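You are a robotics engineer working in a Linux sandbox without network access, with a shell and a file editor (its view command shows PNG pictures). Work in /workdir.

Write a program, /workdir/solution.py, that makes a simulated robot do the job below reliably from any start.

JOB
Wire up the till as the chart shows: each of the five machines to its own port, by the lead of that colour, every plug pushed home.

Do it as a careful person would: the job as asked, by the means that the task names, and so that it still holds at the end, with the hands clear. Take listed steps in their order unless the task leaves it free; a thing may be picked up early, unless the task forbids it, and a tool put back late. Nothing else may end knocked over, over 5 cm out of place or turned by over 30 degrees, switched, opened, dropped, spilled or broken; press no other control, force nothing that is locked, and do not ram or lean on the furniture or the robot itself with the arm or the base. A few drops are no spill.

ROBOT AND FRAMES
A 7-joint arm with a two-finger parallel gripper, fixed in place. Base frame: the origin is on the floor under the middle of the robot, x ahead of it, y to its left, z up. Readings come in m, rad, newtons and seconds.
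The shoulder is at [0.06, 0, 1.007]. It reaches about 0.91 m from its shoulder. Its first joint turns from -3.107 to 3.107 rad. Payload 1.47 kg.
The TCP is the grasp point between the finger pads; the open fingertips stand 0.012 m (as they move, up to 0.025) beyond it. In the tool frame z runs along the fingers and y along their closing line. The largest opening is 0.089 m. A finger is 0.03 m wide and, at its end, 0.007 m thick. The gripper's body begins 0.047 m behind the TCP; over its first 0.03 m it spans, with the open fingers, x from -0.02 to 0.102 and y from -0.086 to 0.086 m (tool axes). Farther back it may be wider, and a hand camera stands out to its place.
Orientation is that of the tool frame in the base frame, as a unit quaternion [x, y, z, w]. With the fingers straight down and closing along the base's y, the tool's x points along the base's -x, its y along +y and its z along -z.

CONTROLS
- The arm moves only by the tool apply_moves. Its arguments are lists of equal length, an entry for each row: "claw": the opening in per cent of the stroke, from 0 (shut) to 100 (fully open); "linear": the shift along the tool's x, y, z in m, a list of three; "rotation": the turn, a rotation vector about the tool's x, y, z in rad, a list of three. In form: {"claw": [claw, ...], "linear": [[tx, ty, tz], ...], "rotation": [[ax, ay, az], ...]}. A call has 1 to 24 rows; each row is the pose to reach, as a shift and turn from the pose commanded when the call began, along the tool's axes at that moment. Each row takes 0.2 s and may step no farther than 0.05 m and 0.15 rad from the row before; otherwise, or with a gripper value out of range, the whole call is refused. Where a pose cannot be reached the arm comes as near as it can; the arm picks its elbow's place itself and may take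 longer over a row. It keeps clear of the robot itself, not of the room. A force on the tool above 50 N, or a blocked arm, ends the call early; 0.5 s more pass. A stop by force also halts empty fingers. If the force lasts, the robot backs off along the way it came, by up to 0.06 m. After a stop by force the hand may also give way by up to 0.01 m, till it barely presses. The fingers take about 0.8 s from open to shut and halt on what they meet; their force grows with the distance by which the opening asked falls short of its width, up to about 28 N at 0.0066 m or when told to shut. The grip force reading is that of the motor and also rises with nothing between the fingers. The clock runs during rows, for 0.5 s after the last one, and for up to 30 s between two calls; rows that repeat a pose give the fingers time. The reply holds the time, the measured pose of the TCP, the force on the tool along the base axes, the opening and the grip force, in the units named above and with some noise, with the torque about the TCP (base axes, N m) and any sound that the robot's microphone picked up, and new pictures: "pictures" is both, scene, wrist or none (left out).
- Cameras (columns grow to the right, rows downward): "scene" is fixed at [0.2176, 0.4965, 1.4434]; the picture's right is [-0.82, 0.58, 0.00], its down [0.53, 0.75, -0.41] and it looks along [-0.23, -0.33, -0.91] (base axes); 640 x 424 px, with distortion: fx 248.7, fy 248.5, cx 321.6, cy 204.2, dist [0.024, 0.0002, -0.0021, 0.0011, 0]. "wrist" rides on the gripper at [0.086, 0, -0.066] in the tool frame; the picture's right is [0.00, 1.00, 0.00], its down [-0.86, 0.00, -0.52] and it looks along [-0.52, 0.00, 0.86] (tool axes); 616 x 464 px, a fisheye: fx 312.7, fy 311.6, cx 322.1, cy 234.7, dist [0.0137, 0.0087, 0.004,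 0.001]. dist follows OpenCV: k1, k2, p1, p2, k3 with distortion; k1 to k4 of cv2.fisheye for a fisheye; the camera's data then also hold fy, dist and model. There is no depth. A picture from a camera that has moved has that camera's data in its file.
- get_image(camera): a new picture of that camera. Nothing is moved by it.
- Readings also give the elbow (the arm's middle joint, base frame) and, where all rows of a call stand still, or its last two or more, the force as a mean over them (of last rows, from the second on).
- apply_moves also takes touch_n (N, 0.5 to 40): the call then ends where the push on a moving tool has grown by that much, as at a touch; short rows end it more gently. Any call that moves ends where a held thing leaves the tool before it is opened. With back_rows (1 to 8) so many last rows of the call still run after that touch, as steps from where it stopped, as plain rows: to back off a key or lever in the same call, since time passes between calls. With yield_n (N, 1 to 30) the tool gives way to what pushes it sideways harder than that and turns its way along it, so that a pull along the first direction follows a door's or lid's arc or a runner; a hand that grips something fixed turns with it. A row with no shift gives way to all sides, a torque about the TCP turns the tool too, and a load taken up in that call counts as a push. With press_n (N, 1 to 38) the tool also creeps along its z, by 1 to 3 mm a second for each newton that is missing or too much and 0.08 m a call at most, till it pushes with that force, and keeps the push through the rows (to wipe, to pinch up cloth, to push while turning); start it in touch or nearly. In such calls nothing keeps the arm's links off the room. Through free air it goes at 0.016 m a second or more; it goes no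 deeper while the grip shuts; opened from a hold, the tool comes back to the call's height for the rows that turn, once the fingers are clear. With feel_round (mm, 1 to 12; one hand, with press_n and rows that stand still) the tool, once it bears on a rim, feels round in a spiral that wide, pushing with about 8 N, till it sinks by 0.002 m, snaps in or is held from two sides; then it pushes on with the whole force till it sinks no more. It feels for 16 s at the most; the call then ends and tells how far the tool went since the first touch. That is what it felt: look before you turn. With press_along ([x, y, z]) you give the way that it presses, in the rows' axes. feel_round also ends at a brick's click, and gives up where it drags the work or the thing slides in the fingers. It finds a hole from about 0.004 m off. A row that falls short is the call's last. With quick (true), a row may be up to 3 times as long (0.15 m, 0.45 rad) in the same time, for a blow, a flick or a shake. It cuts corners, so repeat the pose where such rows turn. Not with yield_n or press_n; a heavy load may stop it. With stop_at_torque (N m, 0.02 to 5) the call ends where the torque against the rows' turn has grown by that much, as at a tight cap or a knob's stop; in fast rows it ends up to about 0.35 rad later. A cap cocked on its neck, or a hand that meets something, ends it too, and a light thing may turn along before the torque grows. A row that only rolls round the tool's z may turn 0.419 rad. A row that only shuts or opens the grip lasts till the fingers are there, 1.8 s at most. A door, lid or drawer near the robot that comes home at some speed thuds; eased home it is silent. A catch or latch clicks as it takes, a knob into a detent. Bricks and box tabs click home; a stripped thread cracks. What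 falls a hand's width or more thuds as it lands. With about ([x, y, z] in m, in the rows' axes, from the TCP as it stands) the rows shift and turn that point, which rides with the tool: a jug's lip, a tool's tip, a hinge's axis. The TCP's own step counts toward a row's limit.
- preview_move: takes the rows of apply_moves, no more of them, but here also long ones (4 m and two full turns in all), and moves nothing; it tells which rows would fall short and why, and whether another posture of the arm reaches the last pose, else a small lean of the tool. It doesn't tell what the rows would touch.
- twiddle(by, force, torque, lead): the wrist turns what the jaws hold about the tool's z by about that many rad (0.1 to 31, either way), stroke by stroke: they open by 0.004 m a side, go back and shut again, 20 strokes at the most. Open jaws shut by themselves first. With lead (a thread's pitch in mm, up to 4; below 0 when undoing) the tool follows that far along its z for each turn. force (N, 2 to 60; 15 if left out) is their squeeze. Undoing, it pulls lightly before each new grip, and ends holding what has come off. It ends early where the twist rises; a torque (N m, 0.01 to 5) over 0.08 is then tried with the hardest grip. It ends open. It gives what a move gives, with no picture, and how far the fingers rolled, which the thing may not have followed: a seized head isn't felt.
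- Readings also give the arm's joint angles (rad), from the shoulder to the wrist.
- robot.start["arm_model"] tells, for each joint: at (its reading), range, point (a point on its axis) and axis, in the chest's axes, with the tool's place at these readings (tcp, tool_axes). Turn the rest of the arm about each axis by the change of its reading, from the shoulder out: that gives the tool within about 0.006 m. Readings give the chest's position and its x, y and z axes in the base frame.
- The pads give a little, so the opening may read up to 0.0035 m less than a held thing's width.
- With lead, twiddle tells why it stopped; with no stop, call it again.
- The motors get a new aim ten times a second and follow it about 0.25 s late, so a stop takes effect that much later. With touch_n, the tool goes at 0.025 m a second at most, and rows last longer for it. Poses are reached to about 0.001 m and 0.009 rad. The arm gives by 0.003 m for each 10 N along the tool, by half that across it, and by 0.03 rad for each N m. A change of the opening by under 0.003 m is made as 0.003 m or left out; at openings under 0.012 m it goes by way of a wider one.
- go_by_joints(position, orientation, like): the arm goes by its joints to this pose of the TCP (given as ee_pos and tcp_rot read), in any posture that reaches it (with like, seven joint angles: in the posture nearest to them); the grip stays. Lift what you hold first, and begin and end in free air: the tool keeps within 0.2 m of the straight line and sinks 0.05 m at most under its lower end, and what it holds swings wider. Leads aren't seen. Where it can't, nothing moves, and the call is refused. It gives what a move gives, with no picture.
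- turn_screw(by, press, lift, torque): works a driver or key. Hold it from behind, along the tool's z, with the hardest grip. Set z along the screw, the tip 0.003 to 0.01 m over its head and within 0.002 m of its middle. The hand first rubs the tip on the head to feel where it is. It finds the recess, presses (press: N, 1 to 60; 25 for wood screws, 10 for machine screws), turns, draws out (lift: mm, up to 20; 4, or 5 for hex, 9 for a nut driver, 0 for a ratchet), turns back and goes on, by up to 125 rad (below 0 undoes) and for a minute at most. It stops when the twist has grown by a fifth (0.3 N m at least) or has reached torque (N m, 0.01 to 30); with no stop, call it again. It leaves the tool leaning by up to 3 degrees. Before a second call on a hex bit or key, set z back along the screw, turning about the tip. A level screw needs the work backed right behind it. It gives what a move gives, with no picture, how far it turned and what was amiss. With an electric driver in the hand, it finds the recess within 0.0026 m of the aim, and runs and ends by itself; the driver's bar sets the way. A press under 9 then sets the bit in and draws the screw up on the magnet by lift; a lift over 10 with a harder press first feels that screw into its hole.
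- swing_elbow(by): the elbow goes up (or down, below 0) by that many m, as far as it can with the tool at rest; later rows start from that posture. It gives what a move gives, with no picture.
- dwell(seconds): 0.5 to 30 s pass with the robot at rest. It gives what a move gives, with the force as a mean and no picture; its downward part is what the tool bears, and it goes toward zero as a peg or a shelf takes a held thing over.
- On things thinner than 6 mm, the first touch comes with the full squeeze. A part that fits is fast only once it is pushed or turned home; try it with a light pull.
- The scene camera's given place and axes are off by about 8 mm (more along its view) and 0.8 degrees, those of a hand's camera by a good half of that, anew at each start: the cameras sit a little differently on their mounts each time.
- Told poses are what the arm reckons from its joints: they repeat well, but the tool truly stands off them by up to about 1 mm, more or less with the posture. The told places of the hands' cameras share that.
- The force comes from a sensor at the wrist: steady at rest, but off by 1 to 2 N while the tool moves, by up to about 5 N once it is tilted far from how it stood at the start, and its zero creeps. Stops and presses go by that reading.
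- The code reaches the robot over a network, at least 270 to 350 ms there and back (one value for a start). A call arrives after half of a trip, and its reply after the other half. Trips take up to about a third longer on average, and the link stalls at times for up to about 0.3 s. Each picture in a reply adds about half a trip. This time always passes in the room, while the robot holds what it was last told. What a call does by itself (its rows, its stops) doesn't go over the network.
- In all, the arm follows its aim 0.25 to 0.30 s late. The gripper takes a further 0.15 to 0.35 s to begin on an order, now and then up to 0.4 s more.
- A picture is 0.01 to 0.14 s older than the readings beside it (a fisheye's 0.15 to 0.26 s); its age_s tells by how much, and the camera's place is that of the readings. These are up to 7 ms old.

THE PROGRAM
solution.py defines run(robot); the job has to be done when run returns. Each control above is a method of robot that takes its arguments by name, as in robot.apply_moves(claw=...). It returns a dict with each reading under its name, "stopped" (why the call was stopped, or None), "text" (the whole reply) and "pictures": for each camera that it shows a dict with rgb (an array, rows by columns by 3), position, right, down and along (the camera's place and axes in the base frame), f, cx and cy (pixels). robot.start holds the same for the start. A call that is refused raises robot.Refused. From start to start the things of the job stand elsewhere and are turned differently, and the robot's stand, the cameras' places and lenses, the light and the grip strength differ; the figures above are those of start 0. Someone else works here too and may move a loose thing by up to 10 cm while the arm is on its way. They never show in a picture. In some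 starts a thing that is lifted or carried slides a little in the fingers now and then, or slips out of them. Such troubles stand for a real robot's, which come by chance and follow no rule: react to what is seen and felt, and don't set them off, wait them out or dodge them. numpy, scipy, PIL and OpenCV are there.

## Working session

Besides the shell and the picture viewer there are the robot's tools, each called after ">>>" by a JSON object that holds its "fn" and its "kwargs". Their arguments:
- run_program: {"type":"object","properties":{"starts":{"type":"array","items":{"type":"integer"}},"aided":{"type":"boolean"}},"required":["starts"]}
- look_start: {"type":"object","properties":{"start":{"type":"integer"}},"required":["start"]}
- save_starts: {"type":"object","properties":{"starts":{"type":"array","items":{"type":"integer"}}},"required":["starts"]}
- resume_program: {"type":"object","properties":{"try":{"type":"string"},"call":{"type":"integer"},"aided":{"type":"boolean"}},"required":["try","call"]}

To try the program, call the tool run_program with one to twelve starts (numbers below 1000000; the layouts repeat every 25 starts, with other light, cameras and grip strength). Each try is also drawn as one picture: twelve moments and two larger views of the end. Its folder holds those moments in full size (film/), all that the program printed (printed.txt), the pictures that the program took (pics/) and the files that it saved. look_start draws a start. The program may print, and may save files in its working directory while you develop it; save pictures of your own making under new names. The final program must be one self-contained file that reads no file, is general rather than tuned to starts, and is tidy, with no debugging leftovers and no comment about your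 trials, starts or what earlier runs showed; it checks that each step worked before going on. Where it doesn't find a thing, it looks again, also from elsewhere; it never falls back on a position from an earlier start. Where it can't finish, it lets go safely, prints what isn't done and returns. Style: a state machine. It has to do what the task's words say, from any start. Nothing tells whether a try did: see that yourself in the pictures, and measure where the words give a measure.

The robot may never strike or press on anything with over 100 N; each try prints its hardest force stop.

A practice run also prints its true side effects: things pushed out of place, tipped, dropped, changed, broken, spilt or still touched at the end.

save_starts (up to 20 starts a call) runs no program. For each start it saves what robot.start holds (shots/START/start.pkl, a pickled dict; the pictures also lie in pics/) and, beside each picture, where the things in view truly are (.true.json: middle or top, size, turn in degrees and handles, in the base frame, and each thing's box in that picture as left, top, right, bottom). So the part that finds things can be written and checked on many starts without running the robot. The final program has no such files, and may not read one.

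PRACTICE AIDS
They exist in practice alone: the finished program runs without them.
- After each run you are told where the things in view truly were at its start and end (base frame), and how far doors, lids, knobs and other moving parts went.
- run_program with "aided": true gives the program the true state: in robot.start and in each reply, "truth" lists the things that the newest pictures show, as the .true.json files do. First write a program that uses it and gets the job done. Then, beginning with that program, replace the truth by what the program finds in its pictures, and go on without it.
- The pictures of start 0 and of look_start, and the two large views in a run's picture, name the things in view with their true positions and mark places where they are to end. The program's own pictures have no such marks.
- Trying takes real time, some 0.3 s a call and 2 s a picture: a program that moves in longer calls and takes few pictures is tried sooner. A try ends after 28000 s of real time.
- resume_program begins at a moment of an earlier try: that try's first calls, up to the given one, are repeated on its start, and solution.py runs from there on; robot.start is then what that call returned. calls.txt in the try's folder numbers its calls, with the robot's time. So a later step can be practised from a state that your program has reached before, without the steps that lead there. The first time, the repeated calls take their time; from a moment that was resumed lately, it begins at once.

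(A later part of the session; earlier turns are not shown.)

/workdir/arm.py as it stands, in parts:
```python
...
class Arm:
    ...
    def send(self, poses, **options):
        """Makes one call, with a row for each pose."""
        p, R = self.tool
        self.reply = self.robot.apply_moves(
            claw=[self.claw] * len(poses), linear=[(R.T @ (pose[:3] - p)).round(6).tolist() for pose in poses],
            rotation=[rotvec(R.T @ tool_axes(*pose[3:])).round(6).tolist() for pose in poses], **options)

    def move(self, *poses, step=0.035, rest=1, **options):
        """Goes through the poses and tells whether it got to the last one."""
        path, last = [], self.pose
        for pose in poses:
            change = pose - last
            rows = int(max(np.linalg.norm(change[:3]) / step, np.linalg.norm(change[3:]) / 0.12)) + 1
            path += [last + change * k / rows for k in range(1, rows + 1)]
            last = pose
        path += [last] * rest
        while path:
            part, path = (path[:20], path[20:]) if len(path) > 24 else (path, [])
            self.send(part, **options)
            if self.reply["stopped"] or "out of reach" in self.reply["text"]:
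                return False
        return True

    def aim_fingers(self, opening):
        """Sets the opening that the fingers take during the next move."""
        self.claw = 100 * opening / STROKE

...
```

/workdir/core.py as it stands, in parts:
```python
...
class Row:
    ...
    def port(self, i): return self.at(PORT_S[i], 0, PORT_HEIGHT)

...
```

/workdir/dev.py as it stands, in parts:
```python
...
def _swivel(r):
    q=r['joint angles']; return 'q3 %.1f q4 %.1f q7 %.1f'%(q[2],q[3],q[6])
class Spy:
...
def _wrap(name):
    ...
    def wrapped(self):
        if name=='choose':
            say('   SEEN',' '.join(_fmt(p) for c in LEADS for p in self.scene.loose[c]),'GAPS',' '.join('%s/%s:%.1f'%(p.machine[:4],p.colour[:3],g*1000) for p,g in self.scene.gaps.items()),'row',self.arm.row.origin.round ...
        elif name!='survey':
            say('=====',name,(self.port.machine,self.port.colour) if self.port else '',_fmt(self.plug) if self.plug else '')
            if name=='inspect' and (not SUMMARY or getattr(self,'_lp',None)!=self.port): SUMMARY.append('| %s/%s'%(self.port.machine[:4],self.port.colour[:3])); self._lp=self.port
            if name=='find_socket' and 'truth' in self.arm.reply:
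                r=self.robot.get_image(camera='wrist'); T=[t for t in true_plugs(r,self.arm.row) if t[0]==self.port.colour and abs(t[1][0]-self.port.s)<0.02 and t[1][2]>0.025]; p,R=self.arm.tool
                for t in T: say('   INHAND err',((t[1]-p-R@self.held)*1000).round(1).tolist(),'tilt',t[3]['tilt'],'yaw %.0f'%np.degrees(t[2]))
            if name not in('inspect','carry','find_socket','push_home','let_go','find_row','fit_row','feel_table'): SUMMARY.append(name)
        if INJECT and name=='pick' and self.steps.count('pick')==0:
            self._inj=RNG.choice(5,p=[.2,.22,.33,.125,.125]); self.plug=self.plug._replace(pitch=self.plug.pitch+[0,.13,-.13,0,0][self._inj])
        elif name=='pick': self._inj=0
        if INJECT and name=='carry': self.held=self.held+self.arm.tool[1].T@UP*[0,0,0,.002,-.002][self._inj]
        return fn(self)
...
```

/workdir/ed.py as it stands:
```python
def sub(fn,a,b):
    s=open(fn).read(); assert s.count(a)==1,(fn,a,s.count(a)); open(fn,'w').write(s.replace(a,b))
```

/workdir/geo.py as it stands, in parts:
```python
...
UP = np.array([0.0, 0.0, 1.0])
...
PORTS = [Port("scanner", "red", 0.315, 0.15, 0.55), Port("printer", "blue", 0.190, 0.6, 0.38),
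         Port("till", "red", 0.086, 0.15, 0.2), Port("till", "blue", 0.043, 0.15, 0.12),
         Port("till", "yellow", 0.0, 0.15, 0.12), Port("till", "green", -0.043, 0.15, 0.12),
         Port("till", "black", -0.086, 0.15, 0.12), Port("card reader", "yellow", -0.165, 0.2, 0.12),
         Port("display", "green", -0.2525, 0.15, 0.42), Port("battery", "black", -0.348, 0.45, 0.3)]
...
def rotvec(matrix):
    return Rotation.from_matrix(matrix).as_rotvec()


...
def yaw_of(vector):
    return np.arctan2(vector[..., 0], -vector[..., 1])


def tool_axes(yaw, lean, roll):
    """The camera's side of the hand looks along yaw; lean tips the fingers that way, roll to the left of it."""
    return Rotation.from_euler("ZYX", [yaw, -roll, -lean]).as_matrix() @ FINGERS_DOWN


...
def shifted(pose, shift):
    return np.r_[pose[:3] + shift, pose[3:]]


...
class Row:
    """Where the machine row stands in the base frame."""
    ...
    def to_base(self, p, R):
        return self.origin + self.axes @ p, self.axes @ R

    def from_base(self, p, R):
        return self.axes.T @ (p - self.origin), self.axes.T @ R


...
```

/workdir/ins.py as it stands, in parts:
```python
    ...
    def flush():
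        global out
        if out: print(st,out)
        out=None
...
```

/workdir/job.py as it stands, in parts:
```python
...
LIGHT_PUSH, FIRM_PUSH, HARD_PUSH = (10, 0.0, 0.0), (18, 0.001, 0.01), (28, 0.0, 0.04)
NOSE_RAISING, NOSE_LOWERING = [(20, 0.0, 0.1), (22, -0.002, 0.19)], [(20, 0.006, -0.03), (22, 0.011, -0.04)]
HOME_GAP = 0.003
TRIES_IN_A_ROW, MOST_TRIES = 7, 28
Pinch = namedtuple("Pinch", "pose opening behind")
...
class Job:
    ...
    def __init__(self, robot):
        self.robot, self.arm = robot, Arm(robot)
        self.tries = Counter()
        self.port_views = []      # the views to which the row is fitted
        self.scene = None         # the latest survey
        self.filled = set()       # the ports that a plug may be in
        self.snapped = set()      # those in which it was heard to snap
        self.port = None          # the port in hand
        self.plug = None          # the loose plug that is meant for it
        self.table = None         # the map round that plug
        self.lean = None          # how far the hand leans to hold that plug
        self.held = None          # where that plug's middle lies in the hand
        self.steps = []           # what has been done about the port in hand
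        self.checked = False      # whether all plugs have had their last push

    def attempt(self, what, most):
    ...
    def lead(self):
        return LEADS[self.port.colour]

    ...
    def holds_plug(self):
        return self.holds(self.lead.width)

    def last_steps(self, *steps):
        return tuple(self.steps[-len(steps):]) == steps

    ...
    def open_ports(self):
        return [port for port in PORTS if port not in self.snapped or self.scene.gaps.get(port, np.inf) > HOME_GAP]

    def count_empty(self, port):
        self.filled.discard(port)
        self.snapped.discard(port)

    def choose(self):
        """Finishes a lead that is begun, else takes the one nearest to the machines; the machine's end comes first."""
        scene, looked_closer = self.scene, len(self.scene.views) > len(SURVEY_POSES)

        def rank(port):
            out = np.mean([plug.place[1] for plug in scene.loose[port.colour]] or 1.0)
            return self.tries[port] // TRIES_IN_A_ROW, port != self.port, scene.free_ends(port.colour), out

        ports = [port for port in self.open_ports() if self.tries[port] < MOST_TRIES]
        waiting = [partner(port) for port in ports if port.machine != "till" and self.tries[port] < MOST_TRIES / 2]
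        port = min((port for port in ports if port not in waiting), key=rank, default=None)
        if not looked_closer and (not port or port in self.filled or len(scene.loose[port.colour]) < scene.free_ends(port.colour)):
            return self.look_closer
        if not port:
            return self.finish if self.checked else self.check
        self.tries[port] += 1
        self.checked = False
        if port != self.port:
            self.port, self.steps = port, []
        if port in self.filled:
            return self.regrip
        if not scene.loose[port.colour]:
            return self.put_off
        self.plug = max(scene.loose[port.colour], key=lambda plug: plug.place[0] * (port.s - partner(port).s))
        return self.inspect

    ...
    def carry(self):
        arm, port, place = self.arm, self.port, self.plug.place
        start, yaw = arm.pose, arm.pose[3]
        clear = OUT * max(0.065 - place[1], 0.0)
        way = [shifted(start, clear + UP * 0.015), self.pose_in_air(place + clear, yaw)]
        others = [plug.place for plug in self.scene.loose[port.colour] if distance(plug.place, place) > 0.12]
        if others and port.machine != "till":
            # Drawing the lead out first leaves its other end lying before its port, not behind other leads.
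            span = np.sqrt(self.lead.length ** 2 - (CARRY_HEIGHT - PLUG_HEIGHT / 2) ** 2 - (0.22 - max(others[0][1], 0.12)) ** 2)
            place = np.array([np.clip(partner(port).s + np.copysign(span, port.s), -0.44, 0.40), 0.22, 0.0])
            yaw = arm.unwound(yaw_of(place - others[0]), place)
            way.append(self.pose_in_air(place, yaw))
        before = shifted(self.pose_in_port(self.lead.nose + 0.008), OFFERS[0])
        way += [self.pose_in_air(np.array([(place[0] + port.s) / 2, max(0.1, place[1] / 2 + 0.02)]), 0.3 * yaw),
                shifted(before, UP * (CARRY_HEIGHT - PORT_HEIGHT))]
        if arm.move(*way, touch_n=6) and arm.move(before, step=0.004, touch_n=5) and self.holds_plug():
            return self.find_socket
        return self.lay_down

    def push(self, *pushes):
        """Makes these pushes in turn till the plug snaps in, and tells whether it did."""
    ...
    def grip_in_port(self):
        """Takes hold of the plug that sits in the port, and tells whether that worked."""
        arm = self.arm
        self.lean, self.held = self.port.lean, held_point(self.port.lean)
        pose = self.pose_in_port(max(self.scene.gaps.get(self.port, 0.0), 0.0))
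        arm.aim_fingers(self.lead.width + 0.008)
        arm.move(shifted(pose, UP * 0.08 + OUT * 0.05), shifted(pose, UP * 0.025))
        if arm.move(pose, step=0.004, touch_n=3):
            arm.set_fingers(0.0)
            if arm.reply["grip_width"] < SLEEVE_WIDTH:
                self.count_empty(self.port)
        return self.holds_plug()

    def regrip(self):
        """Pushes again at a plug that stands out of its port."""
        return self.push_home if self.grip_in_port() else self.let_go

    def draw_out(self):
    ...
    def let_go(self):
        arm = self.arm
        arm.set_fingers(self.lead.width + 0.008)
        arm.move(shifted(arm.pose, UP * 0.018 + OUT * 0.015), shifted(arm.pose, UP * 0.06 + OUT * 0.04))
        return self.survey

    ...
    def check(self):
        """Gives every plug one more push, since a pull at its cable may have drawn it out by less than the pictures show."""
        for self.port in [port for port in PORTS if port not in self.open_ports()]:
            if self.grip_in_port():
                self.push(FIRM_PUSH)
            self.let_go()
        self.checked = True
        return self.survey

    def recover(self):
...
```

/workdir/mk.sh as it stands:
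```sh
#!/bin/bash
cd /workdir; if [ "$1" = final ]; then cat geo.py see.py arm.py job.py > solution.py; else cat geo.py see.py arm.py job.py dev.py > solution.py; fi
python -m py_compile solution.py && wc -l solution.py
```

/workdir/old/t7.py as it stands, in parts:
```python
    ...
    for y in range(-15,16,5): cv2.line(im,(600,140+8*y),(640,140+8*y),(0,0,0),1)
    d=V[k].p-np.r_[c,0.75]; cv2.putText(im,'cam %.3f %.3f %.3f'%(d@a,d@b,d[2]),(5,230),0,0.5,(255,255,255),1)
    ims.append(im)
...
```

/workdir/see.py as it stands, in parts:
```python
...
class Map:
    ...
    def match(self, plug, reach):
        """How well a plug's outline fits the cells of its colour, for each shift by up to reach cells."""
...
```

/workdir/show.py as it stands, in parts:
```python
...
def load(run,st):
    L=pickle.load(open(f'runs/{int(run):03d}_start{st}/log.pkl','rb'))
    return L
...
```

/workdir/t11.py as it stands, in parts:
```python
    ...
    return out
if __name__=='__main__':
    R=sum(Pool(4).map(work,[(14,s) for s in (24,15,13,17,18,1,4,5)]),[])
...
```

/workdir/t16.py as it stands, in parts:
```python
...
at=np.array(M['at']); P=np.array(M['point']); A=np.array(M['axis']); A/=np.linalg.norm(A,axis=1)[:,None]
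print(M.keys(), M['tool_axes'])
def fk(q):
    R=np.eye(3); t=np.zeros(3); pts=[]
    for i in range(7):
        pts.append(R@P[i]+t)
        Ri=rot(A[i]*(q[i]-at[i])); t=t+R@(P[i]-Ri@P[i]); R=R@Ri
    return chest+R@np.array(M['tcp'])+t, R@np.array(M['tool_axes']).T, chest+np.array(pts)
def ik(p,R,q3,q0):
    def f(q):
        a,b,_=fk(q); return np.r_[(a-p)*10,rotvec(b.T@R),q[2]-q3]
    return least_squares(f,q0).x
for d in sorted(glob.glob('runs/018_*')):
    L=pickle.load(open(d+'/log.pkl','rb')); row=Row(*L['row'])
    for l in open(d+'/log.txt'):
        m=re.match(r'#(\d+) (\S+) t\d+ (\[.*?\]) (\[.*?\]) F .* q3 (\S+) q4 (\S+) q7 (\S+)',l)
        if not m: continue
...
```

```bash
cd /workdir && cat > t17.py <<'E'
import sys
src=open('t16.py').read().split("for d in sorted")[0].replace("print(M.keys(), M['tool_axes'])","")
exec(src)
POST=np.array([-0.10,0.165])
out=[]
for d in sorted(glob.glob('runs/%s_*'%sys.argv[1])):
    L=pickle.load(open(d+'/log.pkl','rb')); row=Row(*L['row'])
    for l in open(d+'/log.txt'):
        m=re.match(r'#(\d+) (\S+) t\d+ (\[.*?\]) (\[.*?\]) F .* q3 (\S+) q4 (\S+) q7 (\S+)',l)
        if not m or 'find_row' in l: continue
        pos=np.array(eval(m[3]))/1000; ang=eval(m[4])
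        p,R=row.to_base(pos,tool_axes(*ang))
        if np.arctan2(p[1],p[0]-0.06)<1.0: continue
        q=ik(p,R,float(m[5]),np.array([np.arctan2(p[1],p[0]),0.4,float(m[5]),float(m[6]),0,0.8,float(m[7])]))
        pts=fk(q)[2]; e=np.linalg.norm(pts[3,:2]-POST)
        fa=min(np.linalg.norm((pts[3]*(1-t)+pts[4]*t)[:2]-POST) for t in np.linspace(0,1,20))
        out.append((e,fa,d[-3:],m[1],m[2],'BLOCK' if 'blocked' in l else '',q.round(2).tolist(),pos.round(2).tolist(),ang))
for o in sorted(out)[:int(sys.argv[2])]: print('%.3f %.3f'%o[:2],*o[2:])
E
python t17.py 018 60
```

```text
0.091 0.091 110 60 carry  [2.12, 0.56, -0.7, 2.0, 0.25, 0.41, 0.56] [0.19, 0.05, 0.09] [-0.0, 0.38, 0.01]
0.092 0.092 103 169 let_go  [2.15, 0.53, -0.8, 2.06, 0.05, 0.25, 0.68] [0.31, 0.06, 0.12] [0.0, 0.56, 0.0]
0.099 0.099 104 99 carry  [2.01, 0.54, -0.4, 2.03, 0.21, 0.08, 0.16] [0.35, 0.14, 0.09] [0.57, 0.55, 0.0]
0.100 0.100 100 43 carry  [1.99, 0.51, -0.3, 1.95, 0.11, 0.34, 0.19] [0.28, 0.15, 0.09] [0.67, 0.38, -0.0]
0.100 0.100 100 44 carry BLOCK [1.98, 0.51, -0.3, 1.95, 0.11, 0.34, 0.19] [0.28, 0.15, 0.09] [0.67, 0.38, -0.0]
0.102 0.102 110 61 carry  [2.03, 0.59, -0.6, 1.99, 0.17, 0.36, 0.62] [0.19, 0.05, 0.06] [0.0, 0.38, -0.0]
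0.103 0.103 103 162 carry  [2.04, 0.63, -0.7, 2.0, 0.15, 0.22, 0.6] [0.31, 0.05, 0.09] [-0.0, 0.54, 0.0]
0.103 0.103 110 62 find_socket  [2.02, 0.6, -0.6, 1.98, 0.18, 0.37, 0.61] [0.19, 0.05, 0.06] [0.0, 0.38, -0.0]
0.104 0.104 105 90 let_go  [2.05, 0.58, -0.7, 1.85, 0.22, 0.53, 0.53] [0.19, 0.06, 0.12] [-0.0, 0.39, -0.0]
0.104 0.104 110 68 let_go  [2.11, 0.45, -0.7, 1.98, 0.11, 0.54, 0.63] [0.19, 0.06, 0.13] [0.0, 0.35, 0.0]
0.105 0.105 110 63 find_socket  [2.01, 0.62, -0.6, 1.95, 0.22, 0.39, 0.58] [0.19, 0.04, 0.06] [-0.0, 0.37, -0.0]
0.106 0.106 110 64 push/push/find_socket  [2.0, 0.63, -0.6, 1.93, 0.21, 0.4, 0.58] [0.19, 0.03, 0.06] [0.0, 0.37, -0.01]
0.106 0.106 110 65 push/push/push_home  [2.0, 0.64, -0.6, 1.93, 0.21, 0.4, 0.57] [0.19, 0.03, 0.06] [0.0, 0.37, -0.01]
0.107 0.107 100 147 let_go  [1.94, 0.72, -0.3, 1.5, -0.42, 0.65, 1.25] [0.31, 0.06, 0.12] [0.01, 0.56, 0.0]
0.108 0.108 100 63 carry  [1.97, 0.65, -0.5, 1.84, 0.05, 0.44, 0.78] [0.19, 0.05, 0.06] [0.0, 0.38, -0.0]
0.109 0.109 100 64 find_socket  [1.97, 0.66, -0.5, 1.83, 0.05, 0.45, 0.77] [0.19, 0.05, 0.06] [0.0, 0.38, -0.0]
0.109 0.109 110 155 let_go  [1.92, 0.58, -0.3, 1.73, -0.57, 0.56, 1.36] [0.32, 0.07, 0.12] [-0.0, 0.58, -0.0]
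0.109 0.109 100 62 carry  [1.97, 0.59, -0.5, 1.85, 0.02, 0.48, 0.79] [0.19, 0.05, 0.09] [0.0, 0.38, 0.01]
0.110 0.110 100 61 carry  [1.93, 0.5, -0.3, 1.94, -0.05, 0.37, 0.49] [0.26, 0.12, 0.09] [0.46, 0.38, -0.0]
0.110 0.110 106 147 carry  [1.98, 0.67, -0.6, 1.86, -0.05, 0.29, 0.82] [0.32, 0.05, 0.09] [0.01, 0.55, 0.0]
0.110 0.110 106 148 carry  [1.99, 0.73, -0.6, 1.86, -0.01, 0.25, 0.82] [0.31, 0.05, 0.06] [-0.0, 0.55, 0.0]
0.111 0.111 100 69 let_go  [1.99, 0.49, -0.5, 1.88, -0.08, 0.53, 0.85] [0.19, 0.06, 0.12] [-0.0, 0.39, 0.01]
0.111 0.111 100 65 find_socket  [1.96, 0.67, -0.5, 1.82, 0.05, 0.44, 0.77] [0.19, 0.04, 0.06] [-0.0, 0.39, -0.0]
0.111 0.111 110 66 push/push/push_home  [1.98, 0.65, -0.6, 1.87, 0.27, 0.48, 0.51] [0.19, 0.03, 0.06] [0.0, 0.33, -0.01]
0.111 0.111 106 149 find_socket  [1.98, 0.74, -0.6, 1.84, -0.02, 0.26, 0.82] [0.31, 0.05, 0.06] [-0.0, 0.55, -0.01]
0.112 0.112 101 209 let_go  [1.96, 0.62, -0.5, 1.75, -0.26, 0.44, 1.03] [0.31, 0.06, 0.12] [0.0, 0.56, 0.0]
0.112 0.112 110 67 set_fingers/let_go  [1.98, 0.65, -0.6, 1.86, 0.28, 0.49, 0.5] [0.19, 0.03, 0.06] [0.0, 0.32, -0.01]
0.112 0.112 104 107 let_go  [1.96, 0.63, -0.5, 1.74, -0.26, 0.45, 1.03] [0.31, 0.06, 0.12] [-0.0, 0.56, 0.0]
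0.112 0.112 108 185 let_go  [1.96, 0.63, -0.5, 1.75, -0.26, 0.44, 1.02] [0.31, 0.06, 0.12] [0.0, 0.56, 0.0]
0.113 0.113 102 121 carry BLOCK [1.94, 0.76, -0.4, 1.66, 0.13, 0.26, 0.35] [0.35, 0.13, 0.09] [0.46, 0.55, -0.0]
0.113 0.113 100 66 push/push/find_socket  [1.95, 0.69, -0.5, 1.79, 0.08, 0.46, 0.74] [0.19, 0.03, 0.06] [0.0, 0.38, -0.0]
0.116 0.116 100 68 set_fingers/let_go  [1.94, 0.7, -0.5, 1.76, 0.11, 0.48, 0.71] [0.19, 0.03, 0.06] [-0.0, 0.37, -0.0]
0.116 0.116 100 67 push/push/push_home  [1.94, 0.7, -0.5, 1.76, 0.11, 0.48, 0.71] [0.19, 0.03, 0.06] [-0.0, 0.37, -0.0]
0.117 0.117 106 153 push/push/push_home BLOCK [1.96, 0.77, -0.6, 1.82, -0.09, 0.21, 0.89] [0.32, 0.03, 0.06] [-0.0, 0.6, -0.0]
0.117 0.117 106 154 set_fingers/let_go  [1.96, 0.77, -0.6, 1.82, -0.09, 0.2, 0.89] [0.32, 0.03, 0.06] [-0.0, 0.6, -0.0]
0.117 0.117 106 155 let_go BLOCK [1.96, 0.77, -0.6, 1.82, -0.09, 0.2, 0.89] [0.32, 0.03, 0.06] [-0.0, 0.6, -0.0]
0.118 0.118 100 140 carry  [1.91, 0.81, -0.3, 1.44, -0.39, 0.62, 1.24] [0.32, 0.05, 0.09] [-0.0, 0.55, -0.0]
0.118 0.118 101 186 carry  [1.93, 0.73, -0.5, 1.7, -0.17, 0.39, 0.96] [0.32, 0.05, 0.09] [0.01, 0.55, -0.0]
0.118 0.118 104 100 carry  [1.93, 0.73, -0.5, 1.7, -0.18, 0.4, 0.98] [0.31, 0.05, 0.09] [0.0, 0.55, 0.0]
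0.119 0.119 108 178 carry  [1.93, 0.73, -0.5, 1.69, -0.15, 0.41, 0.95] [0.32, 0.05, 0.09] [0.0, 0.54, 0.0]
0.119 0.119 105 129 let_go  [1.91, 0.72, -0.4, 1.55, -0.29, 0.55, 1.09] [0.31, 0.06, 0.12] [-0.0, 0.56, 0.01]
0.119 0.119 105 83 carry  [1.94, 0.65, -0.6, 1.81, 0.23, 0.48, 0.52] [0.19, 0.05, 0.09] [0.0, 0.38, 0.0]
0.119 0.119 105 85 find_socket  [1.94, 0.72, -0.6, 1.81, 0.3, 0.42, 0.49] [0.19, 0.05, 0.06] [-0.0, 0.39, -0.0]
0.120 0.120 105 84 carry  [1.94, 0.72, -0.6, 1.8, 0.31, 0.45, 0.47] [0.19, 0.05, 0.06] [0.0, 0.37, 0.0]
0.120 0.120 103 163 carry  [1.94, 0.65, -0.6, 2.01, -0.06, 0.15, 0.78] [0.31, 0.05, 0.06] [-0.0, 0.55, -0.0]
0.120 0.120 104 101 carry  [1.93, 0.78, -0.5, 1.69, -0.16, 0.35, 0.99] [0.32, 0.05, 0.06] [0.0, 0.55, 0.0]
0.121 0.121 110 139 carry  [1.87, 0.69, -0.3, 1.66, -0.48, 0.5, 1.27] [0.32, 0.05, 0.09] [0.01, 0.55, 0.0]
0.121 0.121 108 179 carry  [1.93, 0.78, -0.5, 1.69, -0.16, 0.35, 0.98] [0.32, 0.05, 0.06] [-0.0, 0.55, -0.0]
0.121 0.121 101 187 carry  [1.93, 0.78, -0.5, 1.69, -0.16, 0.35, 0.98] [0.31, 0.05, 0.06] [-0.0, 0.55, 0.0]
0.121 0.121 101 199 find_socket  [1.93, 0.78, -0.5, 1.68, -0.16, 0.36, 0.98] [0.32, 0.05, 0.07] [-0.0, 0.55, 0.0]
0.121 0.121 105 82 carry  [1.87, 0.5, -0.3, 1.97, 0.24, 0.32, -0.03] [0.28, 0.15, 0.09] [0.67, 0.38, -0.0]
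0.121 0.121 103 164 find_socket  [1.93, 0.65, -0.6, 2.0, -0.07, 0.14, 0.8] [0.31, 0.04, 0.06] [0.0, 0.56, 0.0]
0.121 0.121 101 195 find_socket  [1.93, 0.79, -0.5, 1.69, -0.16, 0.35, 0.98] [0.31, 0.05, 0.06] [0.0, 0.55, -0.0]
0.122 0.122 101 203 find_socket  [1.93, 0.8, -0.5, 1.67, -0.15, 0.36, 0.98] [0.32, 0.05, 0.06] [-0.0, 0.55, -0.0]
0.122 0.122 108 180 find_socket  [1.93, 0.79, -0.5, 1.69, -0.16, 0.35, 0.98] [0.32, 0.05, 0.06] [-0.0, 0.55, -0.0]
0.122 0.122 101 200 find_socket  [1.93, 0.8, -0.5, 1.67, -0.15, 0.36, 0.98] [0.32, 0.04, 0.06] [-0.0, 0.55, 0.0]
0.122 0.122 101 196 find_socket  [1.93, 0.78, -0.5, 1.68, -0.15, 0.36, 0.97] [0.32, 0.04, 0.07] [-0.0, 0.55, 0.0]
0.122 0.122 101 191 find_socket  [1.93, 0.79, -0.5, 1.68, -0.15, 0.36, 0.98] [0.32, 0.04, 0.06] [-0.0, 0.55, 0.0]
0.122 0.122 103 165 find_socket  [1.93, 0.66, -0.6, 1.98, -0.04, 0.15, 0.76] [0.32, 0.04, 0.06] [-0.0, 0.56, 0.0]
0.122 0.122 101 204 find_socket  [1.92, 0.78, -0.5, 1.69, -0.16, 0.35, 0.97] [0.31, 0.04, 0.06] [-0.0, 0.55, -0.0]
```

```bash
cd /workdir && cat > t18.py <<'E'
import sys
src=open('t16.py').read().split("for d in sorted")[0].replace("print(M.keys(), M['tool_axes'])","")
exec(src)
POST=np.array([-0.10,0.165])
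def jac(q):
    a,b,_=fk(q); J=np.zeros((6,7))
    for i in range(7):
        d=q.copy(); d[i]+=1e-5; a2,b2,_=fk(d); J[:,i]=np.r_[a2-a,rotvec(b2@b.T)]/1e-5
    return a,b,J
def track(q,p,R):
    for _ in range(3):
        a,b,J=jac(q); q=q+np.linalg.pinv(J)@np.r_[p-a,rotvec(R@b.T)]
    return q
def near(p,R,like):
    def f(q):
        a,b,_=fk(q); return np.r_[(a-p)*1000,rotvec(b.T@R)*300,q-like]
    return least_squares(f,like).x
def go(q,row,a,b):
    n=int(max(np.linalg.norm((b-a)[:3])/0.035,np.linalg.norm((b-a)[3:])/0.12))+1; m=9
    for k in range(1,n+1):
        x=a+(b-a)*k/n; q=track(q,*row.to_base(x[:3],tool_axes(*x[3:]))); m=min(m,np.linalg.norm(fk(q)[2][3,:2]-POST))
    return q,m
if __name__=='__main__':
  for st,seq in ((106,[(189,142,230,0,.18,0),(299,155,130,1.55,.55,0),(306,264,130,1.54,.55,0),(300,155,30,1.51,.55,0),(300,155,88,1.51,.55,0),(380,220,88,1.45,.55,0),(350,140,88,.45,.55,0),(316,47,88,0,.55,0),(316,32,62,0,.6,0)]),
               (100,[(189,142,230,0,.18,0),(165,100,130,1.57,.38,0),(165,88,30,1.57,.38,0),(165,88,88,1.57,.38,0),(350,220,88,1.25,.38,0),(281,147,88,.67,.38,0),(190,47,88,0,.38,0)])):
    row=Row(*pickle.load(open(f'runs/018_start{st}/log.pkl','rb'))['row']); sh=row.from_base(chest+P[0],np.eye(3))[0]
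    seq=[np.array(s)*[.001,.001,.001,1,1,1] for s in seq]
    for bias in (0,0.5,1.0):
        b=yaw_of(seq[0][:3]-sh); like=np.array([row.yaw+b-bias,0.3,bias,2.0,0,0.9,b])
        q=near(*row.to_base(seq[0][:3],tool_axes(*seq[0][3:])),like); print(st,'bias',bias,q.round(2))
        for a,c in zip(seq,seq[1:]):
            q,m=go(q,row,a,c); print('    ',q.round(2),'%.3f'%m,fk(q)[2][3].round(2))
E
python t18.py
```

```text
106 bias 0 [ 1.31  0.02  0.01  2.05 -0.12  0.92  0.6 ]
     [ 1.14  0.28  0.25  2.1   0.75  0.57 -1.58] 0.197 [0.1  0.12 1.27]
     [ 1.21  0.04  0.35  2.42  0.95  0.44 -1.59] 0.193 [0.06 0.06 1.3 ]
     [ 1.14  0.51  0.29  2.09  0.96  0.36 -1.8 ] 0.192 [0.12 0.18 1.24]
     [ 1.17  0.36  0.24  2.12  0.86  0.46 -1.66] 0.209 [0.11 0.14 1.26]
     [ 1.36  0.37  0.29  2.16  0.87  0.27 -1.43] 0.178 [0.08 0.15 1.26]
     [ 2.25  0.56 -0.65  2.11  0.67  0.1  -0.12] 0.065 [-0.04  0.17  1.23]
     [ 2.28  0.88 -0.93  1.81  0.67  0.39  0.33] 0.048 [-0.07  0.21  1.17]
     [ 2.23  0.96 -0.87  1.78  0.71  0.3   0.33] 0.073 [-0.07  0.23  1.15]
106 bias 0.5 [ 0.81  0.03  0.52  2.05 -0.13  0.92  0.61]
     [ 0.62  0.37  0.79  2.13  0.44  0.47 -1.37] 0.207 [0.15 0.11 1.27]
     [ 0.49  0.08  1.08  2.43  0.87  0.4  -1.53] 0.207 [0.08 0.06 1.3 ]
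     [ 0.73  0.62  0.7   2.16  0.42  0.2  -1.43] 0.234 [0.19 0.16 1.22]
     [ 0.68  0.46  0.74  2.16  0.45  0.34 -1.38] 0.268 [0.17 0.13 1.25]
     [ 0.96  0.44  0.68  2.2   0.44  0.17 -1.12] 0.226 [0.13 0.15 1.26]
     [ 2.16  0.52 -0.58  2.13  0.43  0.07  0.06] 0.081 [-0.02  0.17  1.24]
     [ 2.21  0.82 -0.84  1.83  0.49  0.34  0.45] 0.064 [-0.05  0.21  1.18]
     [ 2.17  0.9  -0.8   1.8   0.52  0.25  0.45] 0.082 [-0.05  0.23  1.16]
106 bias 1.0 [ 0.32  0.04  1.02  2.05 -0.16  0.92  0.64]
     [ 0.24  0.64  1.17  2.15 -0.24  0.44 -0.88] 0.212 [0.23 0.09 1.23]
     [ 0.02  0.48  1.47  2.49 -0.17  0.25 -0.78] 0.317 [0.2  0.06 1.27]
     [ 0.49  0.76  0.86  2.16 -0.27  0.19 -0.9 ] 0.318 [0.24 0.14 1.2 ]
     [ 0.37  0.66  1.02  2.18 -0.22  0.31 -0.89] 0.335 [0.23 0.11 1.22]
     [ 0.7   0.56  0.88  2.22 -0.2   0.15 -0.63] 0.274 [0.17 0.15 1.24]
     [ 2.    0.47 -0.46  2.15 -0.03  0.05  0.43] 0.109 [0.01 0.17 1.25]
     [ 2.05  0.7  -0.67  1.85  0.09  0.3   0.73] 0.096 [-0.01  0.21  1.2 ]
     [ 2.03  0.8  -0.66  1.83  0.1   0.21  0.76] 0.105 [-0.02  0.23  1.18]
100 bias 0 [ 1.63  0.21 -0.01  1.81 -0.15  1.01  0.91]
     [ 1.16  0.34  0.27  1.99  0.38  0.63 -1.24] 0.165 [0.11 0.14 1.27]
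     [ 1.16  0.57  0.28  1.97  0.41  0.42 -1.33] 0.212 [0.13 0.19 1.23]
     [ 1.16  0.45  0.26  1.97  0.39  0.55 -1.28] 0.216 [0.12 0.16 1.25]
     [ 1.8   0.54  0.03  1.87  0.17  0.37 -0.36] 0.117 [0.01 0.19 1.23]
     [ 1.99  0.51 -0.31  1.94  0.13  0.34  0.19] 0.099 [-0.    0.18  1.24]
     [ 2.07  0.64 -0.61  1.83  0.16  0.5   0.69] 0.092 [-0.01  0.2   1.22]
100 bias 0.5 [ 1.19  0.23  0.47  1.81 -0.28  1.03  1.  ]
     [ 0.68  0.45  0.79  2.01  0.    0.59 -0.98] 0.189 [0.16 0.13 1.26]
     [ 0.8   0.68  0.63  1.99 -0.13  0.39 -0.96] 0.273 [0.19 0.18 1.21]
     [ 0.73  0.56  0.72  1.99 -0.07  0.51 -0.96] 0.278 [0.18 0.15 1.23]
     [ 1.49  0.57  0.36  1.87 -0.24  0.37 -0.07] 0.163 [0.06 0.2  1.23]
     [ 1.66  0.49  0.03  1.94 -0.28  0.35  0.47] 0.144 [0.04 0.18 1.24]
     [ 1.74  0.55 -0.25  1.83 -0.26  0.51  0.97] 0.141 [0.04 0.2  1.23]
100 bias 1.0 [ 0.84  0.31  0.88  1.8  -0.43  1.07  1.09]
     [ 0.36  0.72  1.17  1.98 -0.55  0.67 -0.6 ] 0.219 [0.24 0.12 1.21]
     [ 0.52  0.88  0.93  1.95 -0.7   0.5  -0.57] 0.345 [0.25 0.16 1.17]
     [ 0.44  0.79  1.06  1.95 -0.61  0.61 -0.6 ] 0.347 [0.25 0.14 1.19]
     [ 1.16  0.7   0.73  1.83 -0.73  0.48  0.25] 0.221 [0.12 0.21 1.21]
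     [ 1.23  0.56  0.49  1.9  -0.75  0.46  0.78] 0.203 [0.1  0.19 1.23]
     [ 1.28  0.56  0.27  1.79 -0.7   0.62  1.25] 0.202 [0.1  0.2  1.23]
```

```bash
cd /workdir && for f in geo see arm job dev; do cp $f.py old/${f}_018.py; done && python - <<'E'
from ed import sub
sub('arm.py','''        while path:
            part, path = (path[:20], path[20:]) if len(path) > 24 else (path, [])
            self.send(part, **options)
            if self.reply["stopped"] or "out of reach" in self.reply["text"]:
                return False
        return True
''','''        retries = 3
        while path:
            part, path = (path[:20], path[20:]) if len(path) > 24 else (path, [])
            self.send(part, **options)
            if retries and "robot's body" in (self.reply["stopped"] or ""):
                retries -= 1
                self.raise_elbow()
                path = part[np.linalg.norm((part - self.pose) * [1, 1, 1, 0.3, 0.3, 0.3], axis=1).argmin():] + path
            elif self.reply["stopped"] or "out of reach" in self.reply["text"]:
                return False
        return True

    def raise_elbow(self):
        """Turning the hand swings the elbow sideways. This takes it up again where it nears the post behind the shoulder."""
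        if self.reply["joint angles"][0] > 1.6 and self.reply["joint angles"][2] < -0.15:
            self.reply = self.robot.swing_elbow(by=0.1)
''')
sub('job.py','''        if arm.move(*way, touch_n=6) and arm.move(before, step=0.004, touch_n=5) and self.holds_plug():
            return self.find_socket
        return self.lay_down
''','''        if not arm.move(*way, touch_n=6):
            return self.lay_down
        arm.raise_elbow()
        return self.find_socket if arm.move(before, step=0.004, touch_n=5) and self.holds_plug() else self.lay_down
''')
sub('job.py','HOME_GAP = 0.003\n','FLUSH_GAP, HOME_GAP = 0.002, 0.003      # a plug that seems to stand out farther is pushed again, or counts as not home\n')
sub('job.py','''        self.checked = False      # whether all plugs have had their last push
''','''        self.checks = Counter()   # how often each port has been checked since the last work on a lead
        self.pushed = set()       # the ports whose plugs had a push in those checks
''')
sub('job.py','''    def count_empty(self, port):''','''    def doubtful_ports(self):
        """The ports whose plugs seem home, but have yet to have their last push or don't look flush."""
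        return [port for port in PORTS if port not in self.open_ports() and self.checks[port] < 3
                and (port not in self.pushed or self.scene.gaps[port] > FLUSH_GAP)]

    def count_empty(self, port):''')
sub('job.py','''            return self.finish if self.checked else self.check
        self.tries[port] += 1
        self.checked = False
''','''            return self.check if self.doubtful_ports() else self.finish
        self.tries[port] += 1
        self.checks, self.pushed = Counter(), set()
''')
sub('job.py','''        arm.aim_fingers(self.lead.width + 0.008)
        arm.move(shifted(pose, UP * 0.08''','''        arm.aim_fingers(self.lead.width + 0.016)
        arm.move(shifted(pose, UP * 0.08''')
sub('job.py','''        """Pushes again at a plug that stands out of its port."""
        return self.push_home if self.grip_in_port() else self.let_go
''','''        """Pushes again at a plug that stands out of its port. One that has snapped before may go home in silence."""
        if not self.grip_in_port():
            return self.let_go
        if self.port not in self.snapped or self.last_steps("shove"):
            return self.push_home
        self.steps.append("shove")
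        self.push(FIRM_PUSH)
        return self.let_go
''')
sub('job.py','''        for self.port in [port for port in PORTS if port not in self.open_ports()]:
            if self.grip_in_port():
                self.push(FIRM_PUSH)
            self.let_go()
        self.checked = True
        return self.survey
''','''        for self.port in self.doubtful_ports():
            self.checks[self.port] += 1
            if self.grip_in_port():
                self.push(FIRM_PUSH, *(NOSE_RAISING + NOSE_LOWERING if self.port in self.pushed else []))
                self.pushed.add(self.port)
            self.let_go()
        self.steps = []
        return self.survey
''')
sub('dev.py',"""return 'q3 %.1f q4 %.1f q7 %.1f'%(q[2],q[3],q[6])""","""return 'q3 %.2f q4 %.2f q7 %.2f'%(q[2],q[3],q[6])""")
E
./mk.sh
```

```text
1146 solution.py
```

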